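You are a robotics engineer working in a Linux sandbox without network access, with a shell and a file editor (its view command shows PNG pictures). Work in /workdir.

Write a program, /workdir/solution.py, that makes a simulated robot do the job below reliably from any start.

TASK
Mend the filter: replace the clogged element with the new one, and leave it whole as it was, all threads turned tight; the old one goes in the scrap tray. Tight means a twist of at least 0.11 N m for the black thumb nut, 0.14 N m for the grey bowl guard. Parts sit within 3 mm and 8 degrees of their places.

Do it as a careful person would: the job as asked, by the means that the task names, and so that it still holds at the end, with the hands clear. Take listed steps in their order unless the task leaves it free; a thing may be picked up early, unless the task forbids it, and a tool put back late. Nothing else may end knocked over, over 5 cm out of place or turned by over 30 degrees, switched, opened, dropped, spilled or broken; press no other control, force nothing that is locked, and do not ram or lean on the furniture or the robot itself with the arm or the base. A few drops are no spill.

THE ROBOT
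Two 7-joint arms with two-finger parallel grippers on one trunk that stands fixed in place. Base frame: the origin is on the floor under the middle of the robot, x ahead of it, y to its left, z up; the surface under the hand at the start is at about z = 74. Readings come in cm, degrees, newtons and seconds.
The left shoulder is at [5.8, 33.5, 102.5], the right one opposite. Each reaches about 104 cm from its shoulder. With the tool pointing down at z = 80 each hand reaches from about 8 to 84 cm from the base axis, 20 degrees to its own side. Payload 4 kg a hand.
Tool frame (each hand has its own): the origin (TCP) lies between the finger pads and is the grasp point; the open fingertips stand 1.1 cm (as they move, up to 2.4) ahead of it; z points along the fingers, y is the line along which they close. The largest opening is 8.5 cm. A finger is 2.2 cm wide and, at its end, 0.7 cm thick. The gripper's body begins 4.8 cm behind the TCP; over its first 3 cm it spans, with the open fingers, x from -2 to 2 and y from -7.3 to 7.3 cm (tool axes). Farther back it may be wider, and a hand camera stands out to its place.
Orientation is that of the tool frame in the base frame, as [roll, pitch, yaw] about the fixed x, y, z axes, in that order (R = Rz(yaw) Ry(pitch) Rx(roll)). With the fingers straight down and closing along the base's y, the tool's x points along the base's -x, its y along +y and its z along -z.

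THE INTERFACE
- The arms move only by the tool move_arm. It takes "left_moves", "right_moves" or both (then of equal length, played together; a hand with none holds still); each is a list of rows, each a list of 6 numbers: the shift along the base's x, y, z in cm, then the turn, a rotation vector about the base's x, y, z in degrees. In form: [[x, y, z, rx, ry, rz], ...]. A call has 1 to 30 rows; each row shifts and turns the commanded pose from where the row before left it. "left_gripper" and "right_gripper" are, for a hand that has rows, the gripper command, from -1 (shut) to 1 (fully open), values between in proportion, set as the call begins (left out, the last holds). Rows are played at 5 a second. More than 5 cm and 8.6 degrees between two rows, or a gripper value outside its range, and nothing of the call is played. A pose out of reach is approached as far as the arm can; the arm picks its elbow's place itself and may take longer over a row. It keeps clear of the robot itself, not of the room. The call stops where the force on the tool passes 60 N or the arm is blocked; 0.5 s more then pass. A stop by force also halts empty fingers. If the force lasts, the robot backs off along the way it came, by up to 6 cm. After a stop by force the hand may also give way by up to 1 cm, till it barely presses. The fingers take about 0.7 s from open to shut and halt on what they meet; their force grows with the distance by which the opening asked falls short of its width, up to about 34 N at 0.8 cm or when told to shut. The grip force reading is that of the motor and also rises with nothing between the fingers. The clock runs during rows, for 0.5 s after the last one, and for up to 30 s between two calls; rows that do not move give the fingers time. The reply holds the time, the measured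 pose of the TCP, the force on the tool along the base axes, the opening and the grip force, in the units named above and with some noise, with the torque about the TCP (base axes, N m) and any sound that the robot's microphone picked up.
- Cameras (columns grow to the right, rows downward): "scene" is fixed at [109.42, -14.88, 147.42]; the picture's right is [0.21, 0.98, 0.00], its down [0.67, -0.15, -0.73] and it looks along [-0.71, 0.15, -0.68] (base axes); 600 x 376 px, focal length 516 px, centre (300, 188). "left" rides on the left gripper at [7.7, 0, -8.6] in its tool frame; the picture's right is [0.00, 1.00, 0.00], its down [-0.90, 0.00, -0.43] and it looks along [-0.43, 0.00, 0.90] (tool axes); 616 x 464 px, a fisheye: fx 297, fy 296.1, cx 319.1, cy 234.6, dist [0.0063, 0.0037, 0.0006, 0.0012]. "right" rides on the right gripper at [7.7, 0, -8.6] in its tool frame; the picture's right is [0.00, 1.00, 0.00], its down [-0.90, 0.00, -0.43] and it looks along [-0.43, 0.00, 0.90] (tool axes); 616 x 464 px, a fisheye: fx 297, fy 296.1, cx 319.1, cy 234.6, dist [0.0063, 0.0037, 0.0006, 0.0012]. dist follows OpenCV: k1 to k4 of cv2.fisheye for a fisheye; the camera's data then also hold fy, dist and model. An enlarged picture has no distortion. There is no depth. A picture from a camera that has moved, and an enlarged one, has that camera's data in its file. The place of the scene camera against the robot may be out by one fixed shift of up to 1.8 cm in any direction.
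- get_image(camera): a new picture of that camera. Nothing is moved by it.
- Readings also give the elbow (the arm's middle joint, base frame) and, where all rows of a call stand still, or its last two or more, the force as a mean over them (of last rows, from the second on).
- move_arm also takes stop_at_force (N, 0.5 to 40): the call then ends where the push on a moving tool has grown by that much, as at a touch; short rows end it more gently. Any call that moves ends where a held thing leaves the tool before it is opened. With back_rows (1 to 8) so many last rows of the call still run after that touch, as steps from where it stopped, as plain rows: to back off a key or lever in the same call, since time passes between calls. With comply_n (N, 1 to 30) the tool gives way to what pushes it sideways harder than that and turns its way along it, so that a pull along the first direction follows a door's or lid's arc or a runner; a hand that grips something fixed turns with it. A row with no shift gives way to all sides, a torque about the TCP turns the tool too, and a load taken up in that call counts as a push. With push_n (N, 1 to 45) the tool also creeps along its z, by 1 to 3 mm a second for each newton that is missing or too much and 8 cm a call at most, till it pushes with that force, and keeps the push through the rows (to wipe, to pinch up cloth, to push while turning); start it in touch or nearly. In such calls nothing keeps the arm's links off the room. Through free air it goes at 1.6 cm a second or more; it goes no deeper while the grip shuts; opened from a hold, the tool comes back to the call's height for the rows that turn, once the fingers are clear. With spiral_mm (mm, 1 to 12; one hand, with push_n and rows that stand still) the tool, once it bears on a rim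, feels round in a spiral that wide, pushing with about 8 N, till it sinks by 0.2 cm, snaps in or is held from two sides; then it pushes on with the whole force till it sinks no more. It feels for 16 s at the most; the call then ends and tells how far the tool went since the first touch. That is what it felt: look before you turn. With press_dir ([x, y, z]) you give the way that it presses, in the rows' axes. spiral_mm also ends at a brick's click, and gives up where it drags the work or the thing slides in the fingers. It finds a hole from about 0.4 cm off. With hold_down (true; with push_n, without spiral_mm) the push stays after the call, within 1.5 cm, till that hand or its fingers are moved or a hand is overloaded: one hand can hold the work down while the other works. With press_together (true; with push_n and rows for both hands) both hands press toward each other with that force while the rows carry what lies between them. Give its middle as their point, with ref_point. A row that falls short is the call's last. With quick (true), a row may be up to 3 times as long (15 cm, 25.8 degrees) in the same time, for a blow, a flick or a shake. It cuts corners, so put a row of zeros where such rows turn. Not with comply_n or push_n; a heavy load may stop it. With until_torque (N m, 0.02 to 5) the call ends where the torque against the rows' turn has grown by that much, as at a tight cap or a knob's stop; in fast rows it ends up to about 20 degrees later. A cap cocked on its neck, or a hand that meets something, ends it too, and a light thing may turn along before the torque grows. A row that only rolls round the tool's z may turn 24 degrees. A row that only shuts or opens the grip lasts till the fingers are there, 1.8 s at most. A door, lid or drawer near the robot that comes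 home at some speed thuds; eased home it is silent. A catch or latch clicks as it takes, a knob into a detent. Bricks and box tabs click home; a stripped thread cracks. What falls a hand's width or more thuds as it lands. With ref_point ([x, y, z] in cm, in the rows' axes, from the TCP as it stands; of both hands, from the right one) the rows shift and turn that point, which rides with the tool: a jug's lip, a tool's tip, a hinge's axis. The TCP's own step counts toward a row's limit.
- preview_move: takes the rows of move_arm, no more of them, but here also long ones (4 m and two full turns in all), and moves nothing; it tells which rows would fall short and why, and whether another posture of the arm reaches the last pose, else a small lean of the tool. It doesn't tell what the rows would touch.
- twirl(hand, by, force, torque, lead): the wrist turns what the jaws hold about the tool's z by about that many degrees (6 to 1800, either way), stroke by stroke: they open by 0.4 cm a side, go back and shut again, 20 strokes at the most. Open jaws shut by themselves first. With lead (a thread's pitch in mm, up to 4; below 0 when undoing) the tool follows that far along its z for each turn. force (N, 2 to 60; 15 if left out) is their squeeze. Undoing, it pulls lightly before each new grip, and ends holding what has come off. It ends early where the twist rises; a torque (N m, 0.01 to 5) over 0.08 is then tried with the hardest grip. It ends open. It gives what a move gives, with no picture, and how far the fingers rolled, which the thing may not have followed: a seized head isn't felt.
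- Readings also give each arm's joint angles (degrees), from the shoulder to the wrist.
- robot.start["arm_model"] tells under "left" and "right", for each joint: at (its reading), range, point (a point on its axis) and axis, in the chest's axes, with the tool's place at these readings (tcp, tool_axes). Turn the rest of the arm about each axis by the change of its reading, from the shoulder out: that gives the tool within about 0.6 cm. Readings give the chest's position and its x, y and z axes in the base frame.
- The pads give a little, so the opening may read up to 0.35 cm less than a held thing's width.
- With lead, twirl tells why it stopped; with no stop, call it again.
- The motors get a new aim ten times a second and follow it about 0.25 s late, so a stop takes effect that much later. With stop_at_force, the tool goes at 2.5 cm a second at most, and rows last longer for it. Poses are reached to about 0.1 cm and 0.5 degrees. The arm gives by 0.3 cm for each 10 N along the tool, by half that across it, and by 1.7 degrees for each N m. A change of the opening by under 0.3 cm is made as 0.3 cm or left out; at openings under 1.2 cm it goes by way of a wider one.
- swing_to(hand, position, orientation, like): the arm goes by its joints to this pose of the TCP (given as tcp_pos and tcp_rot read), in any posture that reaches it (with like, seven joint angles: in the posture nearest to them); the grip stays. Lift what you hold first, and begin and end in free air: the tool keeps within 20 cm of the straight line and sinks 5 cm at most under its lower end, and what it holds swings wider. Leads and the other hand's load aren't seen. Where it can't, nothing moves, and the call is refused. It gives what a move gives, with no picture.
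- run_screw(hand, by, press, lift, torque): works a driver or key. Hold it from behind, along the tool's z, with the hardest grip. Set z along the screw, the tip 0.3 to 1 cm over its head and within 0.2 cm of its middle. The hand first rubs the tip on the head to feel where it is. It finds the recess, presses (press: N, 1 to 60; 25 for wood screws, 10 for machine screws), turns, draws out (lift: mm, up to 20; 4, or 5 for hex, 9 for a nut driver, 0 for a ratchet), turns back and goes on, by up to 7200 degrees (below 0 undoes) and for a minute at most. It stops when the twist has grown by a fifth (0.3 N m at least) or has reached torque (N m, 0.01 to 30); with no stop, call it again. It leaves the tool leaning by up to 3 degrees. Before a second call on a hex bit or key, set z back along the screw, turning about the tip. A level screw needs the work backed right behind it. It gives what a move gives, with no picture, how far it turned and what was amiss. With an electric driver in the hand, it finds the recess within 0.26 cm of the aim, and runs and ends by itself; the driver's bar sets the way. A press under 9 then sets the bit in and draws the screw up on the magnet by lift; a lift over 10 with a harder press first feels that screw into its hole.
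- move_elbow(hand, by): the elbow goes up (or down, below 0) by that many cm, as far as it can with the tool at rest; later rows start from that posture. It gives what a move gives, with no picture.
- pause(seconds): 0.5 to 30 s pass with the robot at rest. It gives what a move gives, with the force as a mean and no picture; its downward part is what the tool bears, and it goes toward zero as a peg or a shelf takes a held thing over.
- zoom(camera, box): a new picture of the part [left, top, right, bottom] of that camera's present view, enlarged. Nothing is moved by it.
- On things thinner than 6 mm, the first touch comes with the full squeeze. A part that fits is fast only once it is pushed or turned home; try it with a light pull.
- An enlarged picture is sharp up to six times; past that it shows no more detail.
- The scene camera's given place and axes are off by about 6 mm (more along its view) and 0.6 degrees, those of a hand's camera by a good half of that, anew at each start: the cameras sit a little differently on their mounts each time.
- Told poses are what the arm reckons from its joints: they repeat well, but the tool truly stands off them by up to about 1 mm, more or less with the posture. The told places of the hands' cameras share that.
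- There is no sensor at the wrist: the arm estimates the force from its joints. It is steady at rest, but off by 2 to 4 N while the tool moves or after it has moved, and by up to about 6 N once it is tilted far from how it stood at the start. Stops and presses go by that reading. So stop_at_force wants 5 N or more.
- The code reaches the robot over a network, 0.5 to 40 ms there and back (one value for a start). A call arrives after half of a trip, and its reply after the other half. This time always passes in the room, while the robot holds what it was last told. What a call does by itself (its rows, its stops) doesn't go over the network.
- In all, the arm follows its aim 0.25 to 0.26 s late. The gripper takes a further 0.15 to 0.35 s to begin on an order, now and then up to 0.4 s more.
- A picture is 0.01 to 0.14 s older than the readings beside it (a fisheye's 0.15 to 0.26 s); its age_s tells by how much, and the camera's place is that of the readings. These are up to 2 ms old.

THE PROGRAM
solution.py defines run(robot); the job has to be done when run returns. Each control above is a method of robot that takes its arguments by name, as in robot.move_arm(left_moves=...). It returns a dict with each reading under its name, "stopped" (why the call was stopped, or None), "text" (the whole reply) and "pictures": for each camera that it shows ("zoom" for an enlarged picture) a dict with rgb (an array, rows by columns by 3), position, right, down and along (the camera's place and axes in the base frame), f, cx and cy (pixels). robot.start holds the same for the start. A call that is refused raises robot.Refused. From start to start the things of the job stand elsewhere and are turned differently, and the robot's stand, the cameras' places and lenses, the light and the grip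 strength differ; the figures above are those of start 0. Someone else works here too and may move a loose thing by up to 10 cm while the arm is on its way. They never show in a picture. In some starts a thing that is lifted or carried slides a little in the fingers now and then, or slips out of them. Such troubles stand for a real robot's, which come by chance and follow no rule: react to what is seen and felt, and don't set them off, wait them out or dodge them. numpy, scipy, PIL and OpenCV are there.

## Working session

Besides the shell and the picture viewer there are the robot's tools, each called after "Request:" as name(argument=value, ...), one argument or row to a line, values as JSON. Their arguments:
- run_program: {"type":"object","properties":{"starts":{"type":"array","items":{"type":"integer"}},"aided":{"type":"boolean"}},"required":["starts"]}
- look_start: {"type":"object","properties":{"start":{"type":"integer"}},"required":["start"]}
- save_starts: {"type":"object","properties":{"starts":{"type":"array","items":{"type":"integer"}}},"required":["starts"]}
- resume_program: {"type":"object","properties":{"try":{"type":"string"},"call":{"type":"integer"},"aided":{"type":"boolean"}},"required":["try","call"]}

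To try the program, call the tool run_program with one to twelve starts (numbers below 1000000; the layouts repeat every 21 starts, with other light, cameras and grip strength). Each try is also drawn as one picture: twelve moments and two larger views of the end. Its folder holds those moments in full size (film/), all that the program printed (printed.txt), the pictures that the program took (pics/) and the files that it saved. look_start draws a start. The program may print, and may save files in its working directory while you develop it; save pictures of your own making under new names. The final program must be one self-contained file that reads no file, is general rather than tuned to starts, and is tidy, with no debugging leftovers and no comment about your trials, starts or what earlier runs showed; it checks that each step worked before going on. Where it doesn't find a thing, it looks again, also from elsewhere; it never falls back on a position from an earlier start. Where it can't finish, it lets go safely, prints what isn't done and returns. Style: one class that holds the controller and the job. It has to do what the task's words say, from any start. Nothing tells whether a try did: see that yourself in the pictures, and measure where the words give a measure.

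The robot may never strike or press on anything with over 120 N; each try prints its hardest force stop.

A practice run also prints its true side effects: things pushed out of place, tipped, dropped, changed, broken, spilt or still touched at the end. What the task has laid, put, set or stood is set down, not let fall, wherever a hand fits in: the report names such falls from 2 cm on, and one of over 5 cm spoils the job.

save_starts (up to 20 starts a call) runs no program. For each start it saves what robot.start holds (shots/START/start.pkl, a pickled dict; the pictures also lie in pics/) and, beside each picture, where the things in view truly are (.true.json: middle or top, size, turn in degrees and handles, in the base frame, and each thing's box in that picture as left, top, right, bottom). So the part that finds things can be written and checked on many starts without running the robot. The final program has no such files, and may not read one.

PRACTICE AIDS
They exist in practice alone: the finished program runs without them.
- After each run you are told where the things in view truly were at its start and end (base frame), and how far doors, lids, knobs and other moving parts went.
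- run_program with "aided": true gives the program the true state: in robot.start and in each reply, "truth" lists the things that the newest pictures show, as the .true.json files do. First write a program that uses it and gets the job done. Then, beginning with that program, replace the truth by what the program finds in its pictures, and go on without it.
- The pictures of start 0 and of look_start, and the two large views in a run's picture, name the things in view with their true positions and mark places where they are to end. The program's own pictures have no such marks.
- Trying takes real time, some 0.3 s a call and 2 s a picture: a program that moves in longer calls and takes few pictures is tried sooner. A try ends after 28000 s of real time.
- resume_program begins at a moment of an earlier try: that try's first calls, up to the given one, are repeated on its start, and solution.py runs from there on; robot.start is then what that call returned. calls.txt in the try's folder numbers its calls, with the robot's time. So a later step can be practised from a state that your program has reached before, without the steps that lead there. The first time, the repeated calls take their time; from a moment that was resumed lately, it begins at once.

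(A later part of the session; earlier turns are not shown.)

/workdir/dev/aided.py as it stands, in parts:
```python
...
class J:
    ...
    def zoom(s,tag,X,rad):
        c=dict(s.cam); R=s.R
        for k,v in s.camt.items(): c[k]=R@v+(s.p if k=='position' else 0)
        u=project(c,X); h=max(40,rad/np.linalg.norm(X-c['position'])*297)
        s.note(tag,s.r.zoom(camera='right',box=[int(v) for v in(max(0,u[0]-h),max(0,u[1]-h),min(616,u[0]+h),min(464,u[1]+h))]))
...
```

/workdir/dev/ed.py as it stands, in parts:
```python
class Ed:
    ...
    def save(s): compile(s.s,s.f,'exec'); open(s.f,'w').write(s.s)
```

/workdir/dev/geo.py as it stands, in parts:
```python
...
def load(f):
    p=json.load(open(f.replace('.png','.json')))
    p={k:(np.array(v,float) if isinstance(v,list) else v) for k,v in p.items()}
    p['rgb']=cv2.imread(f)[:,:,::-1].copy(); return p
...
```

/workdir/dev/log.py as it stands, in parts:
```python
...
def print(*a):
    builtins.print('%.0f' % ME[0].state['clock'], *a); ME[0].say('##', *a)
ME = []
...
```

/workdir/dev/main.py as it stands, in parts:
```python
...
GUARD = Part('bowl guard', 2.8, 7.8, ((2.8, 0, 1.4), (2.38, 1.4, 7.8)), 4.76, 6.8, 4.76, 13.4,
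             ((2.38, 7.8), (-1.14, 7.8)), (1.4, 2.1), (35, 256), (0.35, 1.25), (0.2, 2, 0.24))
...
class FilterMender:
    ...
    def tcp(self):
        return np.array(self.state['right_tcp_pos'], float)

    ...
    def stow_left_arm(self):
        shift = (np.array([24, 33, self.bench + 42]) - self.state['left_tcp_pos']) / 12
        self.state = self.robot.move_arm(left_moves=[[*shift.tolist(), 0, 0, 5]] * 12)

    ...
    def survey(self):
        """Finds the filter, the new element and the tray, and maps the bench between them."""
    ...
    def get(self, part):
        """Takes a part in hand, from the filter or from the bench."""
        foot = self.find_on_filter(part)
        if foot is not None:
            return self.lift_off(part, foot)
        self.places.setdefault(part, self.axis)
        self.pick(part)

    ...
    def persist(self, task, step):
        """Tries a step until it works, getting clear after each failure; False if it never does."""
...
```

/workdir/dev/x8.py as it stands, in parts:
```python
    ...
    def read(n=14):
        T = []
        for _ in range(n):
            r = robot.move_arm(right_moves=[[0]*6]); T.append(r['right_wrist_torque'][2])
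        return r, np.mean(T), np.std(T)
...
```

View /workdir/pics/ends_041.png

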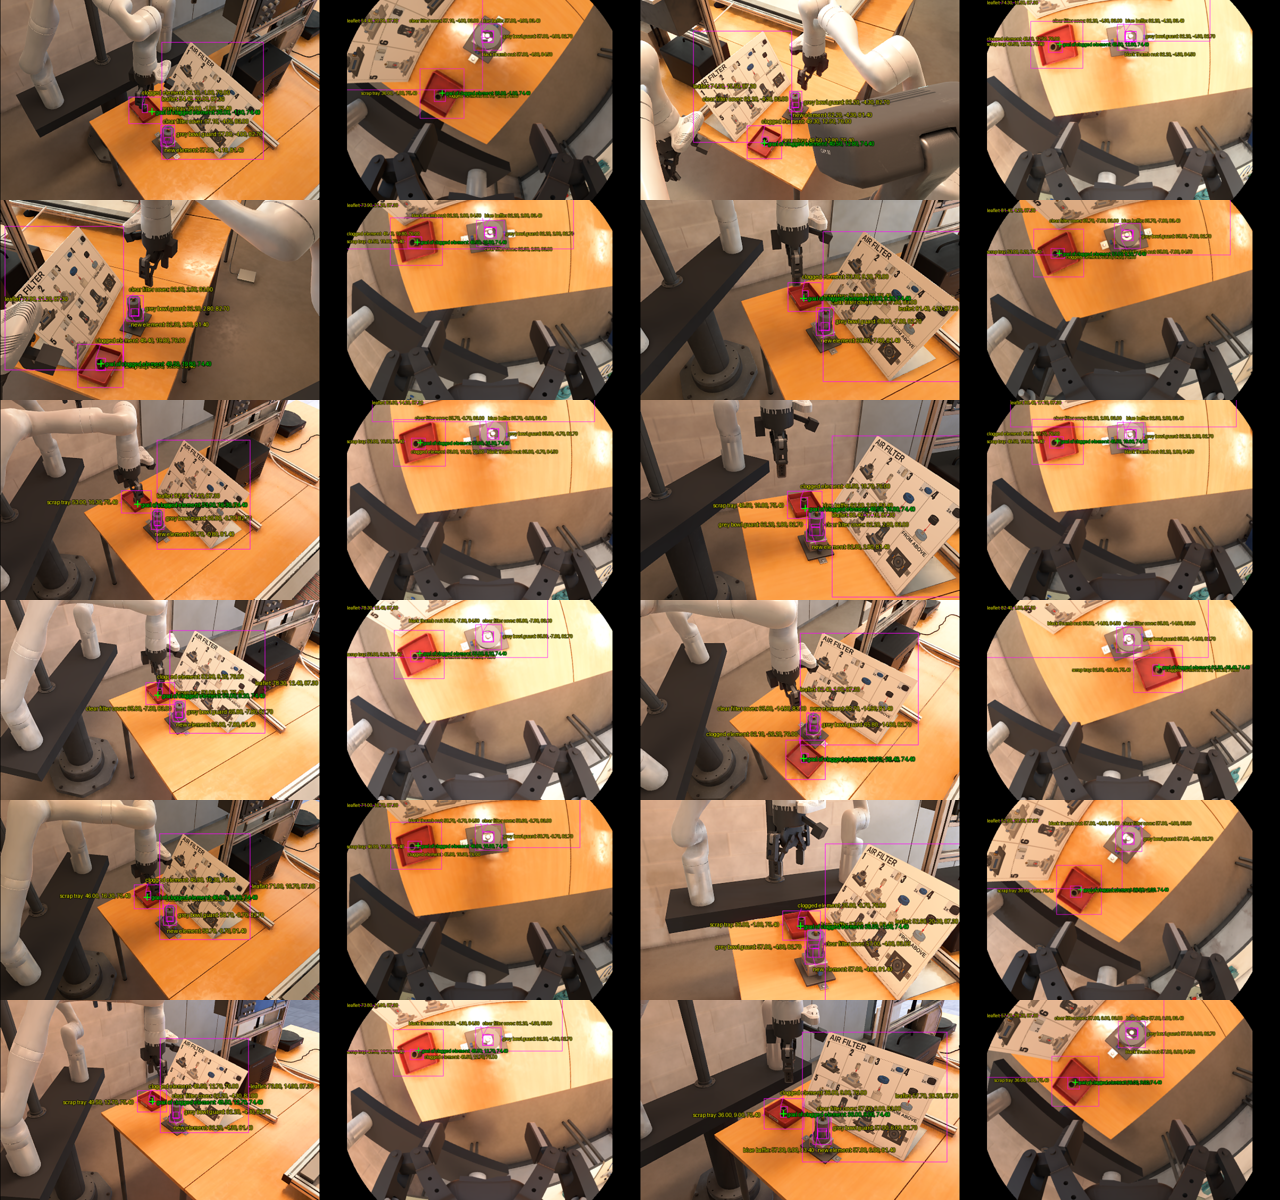

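Request:
run_program(
  starts=[148,149,150,151,152,153,154,155,156,157,158,159],
)

```text
start 148: the program ran to its end; ended at 772 s after 449 calls; force stops 0; side effects: none; picture: runs/042_start148/film.png
truly, at the start (base frame, cm): new element middle [76.7, -11.7, 75.6], turned 25.0 degrees; blue baffle middle [62.2, -4.3, 83.4], turned -45.0 degrees; clear filter cover middle [62.2, -4.3, 83.0], turned -45.0 degrees; grey bowl guard middle [62.2, -4.3, 82.7], turned -45.0 degrees; clogged element middle [62.2, -4.3, 81.4], turned -45.0 degrees; scrap tray top [49.5, 12.7, 74.4], turned -45.0 degrees; scrap tray middle [49.5, 12.7, 75.4], turned -45.0 degrees
truly, at the end (base frame, cm): new element middle [62.2, -4.2, 81.4], turned 25.0 degrees; blue baffle middle [62.3, -4.2, 83.4], turned -48.0 degrees; clear filter cover middle [62.3, -4.3, 83.0], turned -45.0 degrees; black thumb nut middle [62.2, -4.3, 84.5], turned -170.0 degrees; grey bowl guard middle [62.2, -4.3, 82.7], turned 119.0 degrees; clogged element middle [49.4, 12.7, 76.0], turned -105.0 degrees; scrap tray top [49.5, 12.7, 74.4], turned -45.0 degrees; scrap tray middle [49.5, 12.7, 75.4], turned -45.0 degrees; leaflet middle [75.0, 14.5, 87.3], turned -42.0 degrees
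Trying to take off the bowl guard: it does not come off its thread.
Trying to fit the new element: it is no longer where it was seen.
Done: the new element is in, the threads are tight, the old element is in the tray.

start 149: the program ran to its end; ended at 637 s after 423 calls; force stops 0; side effects: none; picture: runs/042_start149/film.png
truly, at the start (base frame, cm): new element middle [56.9, 3.3, 75.6], turned 85.0 degrees; clear filter cover middle [57.0, -4.0, 83.0], turned 0.0 degrees; black thumb nut middle [57.0, -4.0, 84.5], turned 0.0 degrees; grey bowl guard middle [57.0, -4.0, 82.7], turned 0.0 degrees; clogged element middle [57.0, -4.0, 81.4], turned 0.0 degrees; scrap tray top [36.0, -1.0, 74.4], turned 0.0 degrees; leaflet middle [50.5, 19.6, 87.3], turned 3.0 degrees; scrap tray middle [36.0, -1.0, 75.4], turned 0.0 degrees; black transformer middle [54.7, 50.1, 85.6], turned 90.0 degrees
truly, at the end (base frame, cm): new element middle [57.0, -3.9, 81.4], turned 84.0 degrees; blue baffle middle [57.0, -4.1, 83.4], turned -24.0 degrees; clear filter cover middle [57.0, -4.0, 83.0], turned 7.0 degrees; black thumb nut middle [57.0, -4.0, 84.5], turned 23.0 degrees; grey bowl guard middle [57.0, -4.0, 82.7], turned 18.0 degrees; clogged element middle [36.1, -1.1, 76.0], turned 1.0 degrees; scrap tray top [36.0, -1.0, 74.4], turned 0.0 degrees; scrap tray middle [36.0, -1.0, 75.4], turned 0.0 degrees; leaflet middle [50.5, 19.6, 87.3], turned 3.0 degrees
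Trying to take off the filter cover: it slipped out of the fingers.
Trying to fit the bowl guard: it is no longer where it was seen.
Done: the new element is in, the threads are tight, the old element is in the tray.

start 150: the program ran to its end; ended at 611 s after 368 calls; force stops 0; side effects: none; picture: runs/042_start150/film.png
truly, at the start (base frame, cm): new element middle [57.4, -10.5, 75.6], turned -70.0 degrees; clear filter cover middle [62.2, 2.8, 83.0], turned -45.0 degrees; grey bowl guard middle [62.2, 2.8, 82.7], turned -45.0 degrees; clogged element middle [62.2, 2.8, 81.4], turned -45.0 degrees; scrap tray top [49.5, 19.8, 74.4], turned -45.0 degrees; scrap tray middle [49.5, 19.8, 75.4], turned -45.0 degrees; leaflet middle [79.8, 17.6, 87.3], turned -39.0 degrees
truly, at the end (base frame, cm): new element middle [62.2, 2.9, 81.4], turned -69.0 degrees; blue baffle middle [62.2, 2.9, 83.4], turned -45.0 degrees; clear filter cover middle [62.3, 2.8, 83.0], turned -49.0 degrees; black thumb nut middle [62.2, 2.8, 84.5], turned -35.0 degrees; grey bowl guard middle [62.2, 2.8, 82.7], turned -26.0 degrees; clogged element middle [49.4, 19.7, 76.0], turned -9.0 degrees; scrap tray top [49.5, 19.8, 74.4], turned -45.0 degrees; scrap tray middle [49.5, 19.8, 75.4], turned -45.0 degrees; leaflet middle [79.8, 17.6, 87.3], turned -39.0 degrees
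Done: the new element is in, the threads are tight, the old element is in the tray.

start 151: the program ran to its end; ended at 621 s after 390 calls; force stops 0; side effects: none; picture: runs/042_start151/film.png
truly, at the start (base frame, cm): new element middle [64.2, -13.4, 75.6], turned -10.0 degrees; clear filter cover middle [58.7, -0.7, 83.0], turned -45.0 degrees; grey bowl guard middle [58.7, -0.7, 82.7], turned -45.0 degrees; clogged element middle [58.7, -0.7, 81.4], turned -45.0 degrees; scrap tray top [46.0, 16.3, 74.4], turned -45.0 degrees; scrap tray middle [46.0, 16.3, 75.4], turned -45.0 degrees; leaflet middle [72.9, 16.1, 87.3], turned -47.0 degrees
truly, at the end (base frame, cm): new element middle [58.7, -0.7, 81.4], turned -10.0 degrees; blue baffle middle [58.7, -0.8, 83.4], turned -91.0 degrees; clear filter cover middle [58.7, -0.7, 83.0], turned -43.0 degrees; black thumb nut middle [58.7, -0.7, 84.5], turned -38.0 degrees; grey bowl guard middle [58.7, -0.7, 82.7], turned -26.0 degrees; clogged element middle [46.1, 16.3, 76.0], turned -47.0 degrees; scrap tray top [46.0, 16.3, 74.4], turned -45.0 degrees; scrap tray middle [46.0, 16.3, 75.4], turned -45.0 degrees; leaflet middle [72.9, 16.1, 87.3], turned -47.0 degrees
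Trying to fit the baffle: it slipped out of the fingers.
Done: the new element is in, the threads are tight, the old element is in the tray.

start 152: the program ran to its end; ended at 678 s after 402 calls; force stops 0; side effects: none; picture: runs/042_start152/film.png
truly, at the start (base frame, cm): new element middle [65.5, -23.0, 75.6], turned -77.0 degrees; clear filter cover middle [65.8, -7.8, 83.0], turned -45.0 degrees; grey bowl guard middle [65.8, -7.8, 82.7], turned -45.0 degrees; clogged element middle [65.8, -7.8, 81.4], turned -45.0 degrees; scrap tray top [53.0, 9.2, 74.4], turned -45.0 degrees; scrap tray middle [53.0, 9.2, 75.4], turned -45.0 degrees; leaflet middle [82.1, 9.6, 87.3], turned -42.0 degrees
truly, at the end (base frame, cm): new element middle [65.8, -7.9, 81.4], turned -77.0 degrees; blue baffle middle [65.8, -7.8, 83.4], turned -35.0 degrees; clear filter cover middle [65.7, -7.8, 83.0], turned -49.0 degrees; black thumb nut middle [65.8, -7.8, 84.5], turned -34.0 degrees; grey bowl guard middle [65.8, -7.8, 82.7], turned -21.0 degrees; clogged element middle [52.8, 9.2, 76.0], turned -104.0 degrees; scrap tray top [53.0, 9.2, 74.4], turned -45.0 degrees; scrap tray middle [53.0, 9.2, 75.4], turned -45.0 degrees; leaflet middle [82.1, 9.6, 87.3], turned -42.0 degrees
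Trying to take off the bowl guard: it slipped out of the fingers.
Done: the new element is in, the threads are tight, the old element is in the tray.

start 153: the program ran to its end; ended at 638 s after 388 calls; force stops 0; side effects: none; picture: runs/042_start153/film.png
truly, at the start (base frame, cm): new element middle [75.6, -6.5, 75.6], turned 138.0 degrees; blue baffle middle [62.2, -4.3, 83.4], turned -45.0 degrees; clear filter cover middle [62.2, -4.3, 83.0], turned -45.0 degrees; grey bowl guard middle [62.2, -4.3, 82.7], turned -45.0 degrees; clogged element middle [62.2, -4.3, 81.4], turned -45.0 degrees; scrap tray top [60.0, -17.3, 74.4], turned 63.0 degrees; scrap tray middle [60.0, -17.3, 75.4], turned 63.0 degrees; leaflet middle [79.8, 8.9, 87.3], turned -45.0 degrees
truly, at the end (base frame, cm): new element middle [62.3, -4.3, 81.4], turned 138.0 degrees; blue baffle middle [62.3, -4.3, 83.4], turned -44.0 degrees; clear filter cover middle [62.2, -4.3, 83.0], turned -40.0 degrees; black thumb nut middle [62.2, -4.3, 84.5], turned -29.0 degrees; grey bowl guard middle [62.2, -4.3, 82.7], turned -142.0 degrees; clogged element middle [59.9, -17.3, 76.0], turned -44.0 degrees; scrap tray top [60.0, -17.3, 74.4], turned 63.0 degrees; scrap tray middle [60.0, -17.3, 75.4], turned 63.0 degrees; leaflet middle [79.8, 8.9, 87.3], turned -45.0 degrees
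Done: the new element is in, the threads are tight, the old element is in the tray.

start 154: the program ran to its end; ended at 638 s after 387 calls; force stops 0; side effects: none; picture: runs/042_start154/film.png
truly, at the start (base frame, cm): new element middle [84.7, -9.5, 75.6], turned 119.0 degrees; clear filter cover middle [65.8, -0.7, 83.0], turned -45.0 degrees; grey bowl guard middle [65.8, -0.7, 82.7], turned -45.0 degrees; clogged element middle [65.8, -0.7, 81.4], turned -45.0 degrees; scrap tray top [53.0, 16.3, 74.4], turned -45.0 degrees; scrap tray middle [53.0, 16.3, 75.4], turned -45.0 degrees; leaflet middle [82.2, 13.5, 87.3], turned -46.0 degrees
truly, at the end (base frame, cm): new element middle [65.7, -0.7, 81.4], turned 119.0 degrees; blue baffle middle [65.8, -0.7, 83.4], turned -27.0 degrees; clear filter cover middle [65.8, -0.7, 83.0], turned -45.0 degrees; black thumb nut middle [65.8, -0.7, 84.5], turned -60.0 degrees; grey bowl guard middle [65.8, -0.7, 82.7], turned -27.0 degrees; clogged element middle [52.9, 16.5, 76.0], turned -89.0 degrees; scrap tray top [53.0, 16.3, 74.4], turned -45.0 degrees; scrap tray middle [53.0, 16.3, 75.4], turned -45.0 degrees; leaflet middle [82.2, 13.5, 87.3], turned -46.0 degrees
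Done: the new element is in, the threads are tight, the old element is in the tray.

start 155: the program ran to its end; ended at 621 s after 373 calls; force stops 0; side effects: none; picture: runs/042_start155/film.png
truly, at the start (base frame, cm): new element middle [76.0, -9.7, 75.6], turned -39.0 degrees; clear filter cover middle [65.8, -7.8, 83.0], turned -45.0 degrees; grey bowl guard middle [65.8, -7.8, 82.7], turned -45.0 degrees; clogged element middle [65.8, -7.8, 81.4], turned -45.0 degrees; scrap tray top [53.0, 9.2, 74.4], turned -45.0 degrees; scrap tray middle [53.0, 9.2, 75.4], turned -45.0 degrees
truly, at the end (base frame, cm): new element middle [65.8, -7.7, 81.4], turned -39.0 degrees; blue baffle middle [65.7, -7.8, 83.4], turned -36.0 degrees; clear filter cover middle [65.8, -7.7, 83.0], turned -45.0 degrees; black thumb nut middle [65.8, -7.8, 84.5], turned -57.0 degrees; grey bowl guard middle [65.8, -7.8, 82.7], turned -27.0 degrees; clogged element middle [52.9, 9.0, 76.0], turned -101.0 degrees; scrap tray top [53.0, 9.2, 74.4], turned -45.0 degrees; scrap tray middle [53.0, 9.2, 75.4], turned -45.0 degrees; leaflet middle [80.6, 12.4, 87.3], turned -44.0 degrees
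Done: the new element is in, the threads are tight, the old element is in the tray.

start 156: the program ran to its end; ended at 643 s after 393 calls; force stops 0; side effects: none; picture: runs/042_start156/film.png
truly, at the start (base frame, cm): new element middle [65.4, -7.2, 75.6], turned -145.0 degrees; clear filter cover middle [62.0, 1.0, 83.0], turned 0.0 degrees; grey bowl guard middle [62.0, 1.0, 82.7], turned 0.0 degrees; clogged element middle [62.0, 1.0, 81.4], turned 0.0 degrees; scrap tray top [41.0, 4.0, 74.4], turned 0.0 degrees; leaflet middle [59.1, 21.2, 87.3], turned 0.0 degrees; scrap tray middle [41.0, 4.0, 75.4], turned 0.0 degrees
truly, at the end (base frame, cm): new element middle [62.0, 1.0, 81.4], turned -145.0 degrees; blue baffle middle [62.0, 1.0, 83.4], turned 7.0 degrees; clear filter cover middle [62.0, 1.0, 83.0], turned 0.0 degrees; black thumb nut middle [62.0, 1.0, 84.5], turned 17.0 degrees; grey bowl guard middle [62.0, 1.0, 82.7], turned 12.0 degrees; clogged element middle [41.0, 4.0, 76.0], turned -32.0 degrees; scrap tray top [41.0, 4.0, 74.4], turned 0.0 degrees; scrap tray middle [41.0, 4.0, 75.4], turned 0.0 degrees; leaflet middle [59.1, 21.2, 87.3], turned 0.0 degrees
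Trying to take off the thumb nut: it slipped out of the fingers.
Done: the new element is in, the threads are tight, the old element is in the tray.

start 157: the program ran to its end; ended at 609 s after 367 calls; force stops 0; side effects: none; picture: runs/042_start157/film.png
truly, at the start (base frame, cm): new element middle [61.5, 2.4, 75.6], turned 45.0 degrees; clear filter cover middle [57.0, -4.0, 83.0], turned 0.0 degrees; grey bowl guard middle [57.0, -4.0, 82.7], turned 0.0 degrees; clogged element middle [57.0, -4.0, 81.4], turned 0.0 degrees; scrap tray top [36.0, -1.0, 74.4], turned 0.0 degrees; leaflet middle [54.4, 20.0, 87.3], turned -2.0 degrees; black transformer middle [54.7, 50.1, 85.6], turned 90.0 degrees; scrap tray middle [36.0, -1.0, 75.4], turned 0.0 degrees
truly, at the end (base frame, cm): new element middle [57.0, -4.0, 81.4], turned 45.0 degrees; clear filter cover middle [57.0, -3.9, 83.0], turned -6.0 degrees; black thumb nut middle [57.0, -4.0, 84.5], turned 20.0 degrees; grey bowl guard middle [57.0, -4.0, 82.7], turned 17.0 degrees; clogged element middle [36.1, -1.3, 76.0], turned -14.0 degrees; scrap tray top [36.0, -1.0, 74.4], turned 0.0 degrees; scrap tray middle [36.0, -1.0, 75.4], turned 0.0 degrees; leaflet middle [54.4, 20.0, 87.3], turned -2.0 degrees
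Done: the new element is in, the threads are tight, the old element is in the tray.

start 158: the program ran to its end; ended at 634 s after 397 calls; force stops 0; side effects: none; picture: runs/042_start158/film.png
truly, at the start (base frame, cm): new element middle [68.5, -13.3, 75.6], turned -72.0 degrees; clear filter cover middle [62.2, -4.3, 83.0], turned -45.0 degrees; grey bowl guard middle [62.2, -4.3, 82.7], turned -45.0 degrees; clogged element middle [62.2, -4.3, 81.4], turned -45.0 degrees; scrap tray top [49.5, 12.7, 74.4], turned -45.0 degrees; scrap tray middle [49.5, 12.7, 75.4], turned -45.0 degrees
truly, at the end (base frame, cm): new element middle [62.3, -4.2, 81.4], turned -71.0 degrees; clear filter cover middle [62.2, -4.2, 83.0], turned -46.0 degrees; black thumb nut middle [62.2, -4.3, 84.5], turned -37.0 degrees; grey bowl guard middle [62.2, -4.3, 82.7], turned -52.0 degrees; clogged element middle [49.4, 12.6, 76.0], turned -99.0 degrees; scrap tray top [49.5, 12.7, 74.4], turned -45.0 degrees; scrap tray middle [49.5, 12.7, 75.4], turned -45.0 degrees; leaflet middle [74.3, 15.5, 87.3], turned -49.0 degrees
Trying to fit the bowl guard: it is no longer where it was seen.
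Done: the new element is in, the threads are tight, the old element is in the tray.

start 159: the program ran to its end; ended at 621 s after 374 calls; force stops 0; side effects: none; picture: runs/042_start159/film.png
truly, at the start (base frame, cm): new element middle [51.1, -3.8, 75.6], turned -9.0 degrees; clear filter cover middle [62.2, 2.8, 83.0], turned -45.0 degrees; grey bowl guard middle [62.2, 2.8, 82.7], turned -45.0 degrees; clogged element middle [62.2, 2.8, 81.4], turned -45.0 degrees; scrap tray top [49.5, 19.8, 74.4], turned -45.0 degrees; scrap tray middle [49.5, 19.8, 75.4], turned -45.0 degrees
truly, at the end (base frame, cm): new element middle [62.2, 2.9, 81.4], turned -10.0 degrees; blue baffle middle [62.3, 2.8, 83.4], turned -47.0 degrees; clear filter cover middle [62.2, 2.9, 83.0], turned -38.0 degrees; black thumb nut middle [62.2, 2.8, 84.5], turned -30.0 degrees; grey bowl guard middle [62.2, 2.8, 82.7], turned -29.0 degrees; clogged element middle [49.4, 20.0, 76.0], turned -6.0 degrees; scrap tray top [49.5, 19.8, 74.4], turned -45.0 degrees; scrap tray middle [49.5, 19.8, 75.4], turned -45.0 degrees; leaflet middle [73.9, 21.2, 87.3], turned -40.0 degrees
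Done: the new element is in, the threads are tight, the old element is in the tray.
```

```bash
cd /workdir && awk '$2>38 && $2<215' runs/042_start148/calls.txt | sed 's/ s move_arm//' | tr '\n' ';'; echo; ls runs/042_start148/pics | grep png | tr '\n' ' '; python3 - <<'EOF'
from PIL import Image, ImageDraw
import json,glob
fs=sorted(glob.glob('/workdir/runs/042_start148/pics/*_zoom.png'))[4:8]
m=Image.new('RGB',(1280,320))
for i,f in enumerate(fs):
    im=Image.open(f).resize((320,320)); ImageDraw.Draw(im).text((4,4),f[-12:],fill=(0,255,0)); m.paste(im,(i*320,0))
    j=json.load(open(f[:-3]+'json')); print(f[-12:],j['position'])
m.save('/workdir/pics/m148.png')
EOF
```

```text
31 38.6;32 40.5;33 44.8;34 46.4;35 50.5;36 51.2;37 52.0;38 52.7;39 54.5;40 58.7;41 60.2;42 64.3;43 65.0;44 65.8;45 66.5;46 68.1;47 72.3;48 73.8;49 74.9;50 76.5;51 80.6;52 81.3;53 82.0;54 82.8;55 84.6;56 88.9;57 90.4;58 91.5;59 92.6;60 96.8;61 97.5;62 98.3;63 99.0;64 100.8;65 105.0;66 106.5;67 107.6;68 108.8;69 113.0;70 114.6;71 118.7;72 120.2;73 121.3;74 122.4;75 126.6;76 127.3;77 128.1;78 128.8;79 130.4;80 134.5;81 136.0;82 137.2;83 138.3;84 142.5;85 143.2;86 143.9;87 144.6;88 145.8;89 147.1;90 148.2;91 149.5;92 149.6 s zoom;93 150.4;94 152.9;95 153.7;96 154.4;97 155.1;98 156.9;99 161.1;100 162.6;101 162.7 s preview_move;102 167.0;103 169.0;104 170.1;105 171.4;106 171.4 s zoom;107 172.8;108 175.5;109 175.6 s zoom;110 178.9;111 179.6;112 180.3;113 181.1;114 182.4;115 182.4 s preview_move;116 186.4;117 188.4;118 189.7;119 191.2;120 191.3 s zoom;121 192.5;122 195.2;123 195.2 s zoom;124 200.3;125 202.0;126 202.9;127 204.7;128 208.8;129 210.9;
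000_left.png 000_right.png 000_scene.png 003_right.png 006_right.png 009_right.png 010_zoom.png 013_right.png 014_zoom.png 016_right.png 017_zoom.png 020_right.png 021_zoom.png 031_zoom.png 112_zoom.png 129_zoom.png 132_zoom.png 145_zoom.png 148_zoom.png 232_zoom.png 235_zoom.png 245_zoom.png 247_right.png 250_zoom.png 262_zoom.png 264_right.png 268_zoom.png 272_zoom.png 276_zoom.png 278_right.png 281_zoom.png 286_zoom.png 289_zoom.png 304_zoom.png 308_zoom.png 311_zoom.png 329_zoom.png 333_zoom.png 336_zoom.png 351_zoom.png 424_zoom.png 428_zoom.png 431_zoom.png 442_zoom.png 447_zoom.png 450_zoom.png 464_zoom.png 497_zoom.png 031_zoom.png [59.85, -11.57, 99.15]
112_zoom.png [61.59, -11.85, 99.64]
129_zoom.png [42.42, -0.91, 94.83]
132_zoom.png [55.38, -0.95, 100.41]
```

View /workdir/pics/m148.png

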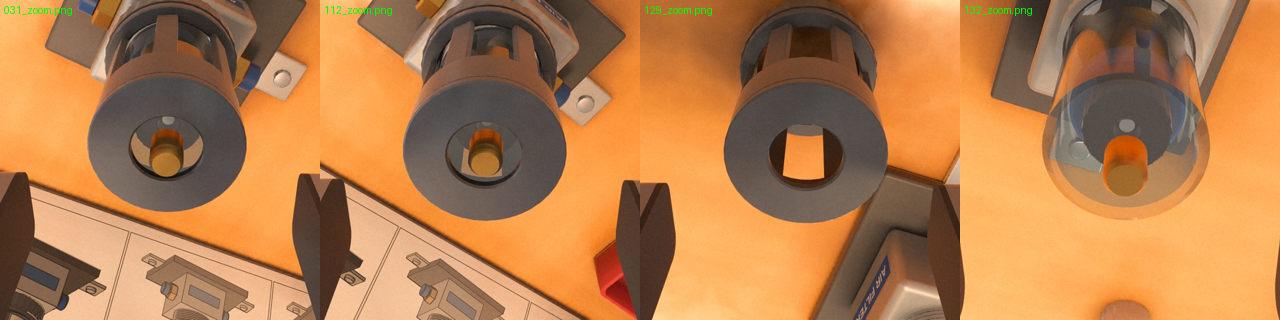

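```bash
cd /workdir && cat > dev/x12.py <<'EOF'
class X(Dev):
    def is_loose(self):
        s = self.state; z = self.tcp[2]; f0 = s['right_force']; aim = self.aim[2]
        play = self.play; seen = []
        def spy(rows, **k):
            r = play(rows, **k); seen.append((round(self.tcp[2] - z, 2), self.state['right_force'], self.state.get('right_mean force'))); return r
        self.play = spy
        try: r = super().is_loose()
        finally: del self.play
        t = [(t['yaw'], t['centre'][2]) for t in self.robot.zoom(camera='right', box=[240, 170, 400, 330]).get('truth') or [] if 'guard' in t['name']]
        print('loose', r, 'z', z, 'aim', round(aim, 2), f0, s['right_finger_force'], seen, t); return r
    def run(self):
        self.stow_left_arm(); self.survey(); print('bench', self.bench, self.axis)
        self.persist('off', partial(self.take_off, GUARD))
def run(robot):
    ME.append(X(robot)); ME[0].run()
EOF
cat dev/main.py dev/log.py dev/x12.py > solution.py; python3 -c "import solution"
```

```text
(no output)
```

Request:
run_program(
  starts=[148,127],
  aided=true,
)

```text
start 148: the program ran to its end; ended at 176 s after 115 calls; force stops 0; side effects: none; picture: runs/043_start148/film.png
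truly, at the start (base frame, cm): new element middle [76.7, -11.7, 75.6], turned 25.0 degrees; blue baffle middle [62.2, -4.3, 83.4], turned -45.0 degrees; clear filter cover middle [62.2, -4.3, 83.0], turned -45.0 degrees; grey bowl guard middle [62.2, -4.3, 82.7], turned -45.0 degrees; clogged element middle [62.2, -4.3, 81.4], turned -45.0 degrees; scrap tray top [49.5, 12.7, 74.4], turned -45.0 degrees; scrap tray middle [49.5, 12.7, 75.4], turned -45.0 degrees
truly, at the end (base frame, cm): new element middle [76.7, -11.7, 75.6], turned 25.0 degrees; blue baffle middle [62.2, -4.3, 83.4], turned -45.0 degrees; clear filter cover middle [62.2, -4.2, 83.0], turned -45.0 degrees; black thumb nut middle [62.2, -4.3, 84.5], turned -45.0 degrees; grey bowl guard middle [49.3, -4.3, 77.9], turned 120.0 degrees; clogged element middle [62.2, -4.3, 81.4], turned -45.0 degrees; scrap tray top [49.5, 12.7, 74.4], turned -45.0 degrees; scrap tray middle [49.5, 12.7, 75.4], turned -45.0 degrees; leaflet middle [75.0, 14.5, 87.3], turned -42.0 degrees
29 bench 73.88 [62.16 -4.26 73.88]
75 loose False z 86.12 aim 85.89 [-2.0, 2.9, 3.4] 40.0 [(np.float64(0.17), [-1.2, 2.9, -1.7], [-1.18, 3.11, -1.78]), (np.float64(-0.02), [-1.2, 2.6, 2.3], None)] [(-29.0, 83.1)]
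92 loose False z 85.96 aim 85.89 [-4.0, 2.1, 3.1] 40.9 [(np.float64(0.15), [-2.0, 2.1, -0.8], [-2.0, 2.25, -0.76]), (np.float64(-0.01), [-2.1, 0.9, 2.6], None)] [(-144.0, 83.1)]
108 loose False z 86.05 aim 85.89 [-1.3, 2.4, 1.9] 41.0 [(np.float64(0.2), [-1.0, 1.3, -2.0], [-1.41, 1.54, -1.65]), (np.float64(0.0), [-1.6, 0.4, 1.8], None)] [(101.0, 83.1)]
124 loose False z 86.11 aim 85.89 [-2.5, -0.8, 3.9] 40.2 [(np.float64(0.17), [-1.1, -0.3, -0.7], [-0.98, -0.22, -0.7]), (np.float64(0.0), [-2.4, -0.7, 4.8], None)] [(-15.0, 83.1)]
142 loose False z 86.1 aim 85.89 [-3.1, 2.1, 4.1] 40.5 [(np.float64(0.16), [-3.2, 1.5, -1.4], [-3.0, 1.73, -1.39]), (np.float64(0.0), [-3.8, 0.6, 2.8], None)] [(-130.0, 83.1)]
149 Trying to off: it does not come off its thread.
167 loose True z 85.97 aim 85.89 [-0.9, 2.3, 2.9] 40.7 [(np.float64(0.28), [-1.4, 1.9, -1.0], [-1.41, 1.95, -0.94])] [(115.0, 83.4)]

start 127: the program ran to its end; ended at 82 s after 53 calls; force stops 0; side effects: none; picture: runs/043_start127/film.png
truly, at the start (base frame, cm): new element middle [76.7, -11.7, 75.6], turned 25.0 degrees; clear filter cover middle [62.2, -4.3, 83.0], turned -45.0 degrees; grey bowl guard middle [62.2, -4.3, 82.7], turned -45.0 degrees; clogged element middle [62.2, -4.3, 81.4], turned -45.0 degrees; scrap tray top [49.5, 12.7, 74.4], turned -45.0 degrees; scrap tray middle [49.5, 12.7, 75.4], turned -45.0 degrees
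truly, at the end (base frame, cm): new element middle [76.7, -11.7, 75.6], turned 25.0 degrees; blue baffle middle [62.2, -4.3, 83.4], turned -45.0 degrees; clear filter cover middle [62.2, -4.3, 83.0], turned -45.0 degrees; black thumb nut middle [62.2, -4.3, 84.5], turned -45.0 degrees; grey bowl guard middle [49.2, -4.4, 77.9], turned -24.0 degrees; clogged element middle [62.2, -4.3, 81.4], turned -45.0 degrees; scrap tray top [49.5, 12.7, 74.4], turned -45.0 degrees; scrap tray middle [49.5, 12.7, 75.4], turned -45.0 degrees; leaflet middle [75.0, 14.5, 87.3], turned -42.0 degrees
28 bench 74.17999999999999 [62.38 -4.34 74.18]
73 loose True z 85.99 aim 85.97 [0.8, 0.5, 2.4] 39.8 [(np.float64(0.23), [0.3, 0.8, -0.9], [0.56, 0.88, -0.8])] [(-28.0, 83.3)]
```

```bash
cd /workdir && cp dev/final_039.py solution.py && md5sum solution.py
```

```text
791366531e128d1bc389724c7ffe77cd  solution.py
```

```bash
cd /workdir; md5sum solution.py dev/final_039.py dev/main.py; wc -l solution.py; python -c "import ast;ast.parse(open('solution.py').read());print('ok')"; grep -n "open(\|truth\|imwrite\|pickle\|\.save(" solution.py; ls
```

```text
791366531e128d1bc389724c7ffe77cd  solution.py
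791366531e128d1bc389724c7ffe77cd  dev/final_039.py
791366531e128d1bc389724c7ffe77cd  dev/main.py
1118 solution.py
ok
dev
pics
runs
shots
solution.py
start0
```

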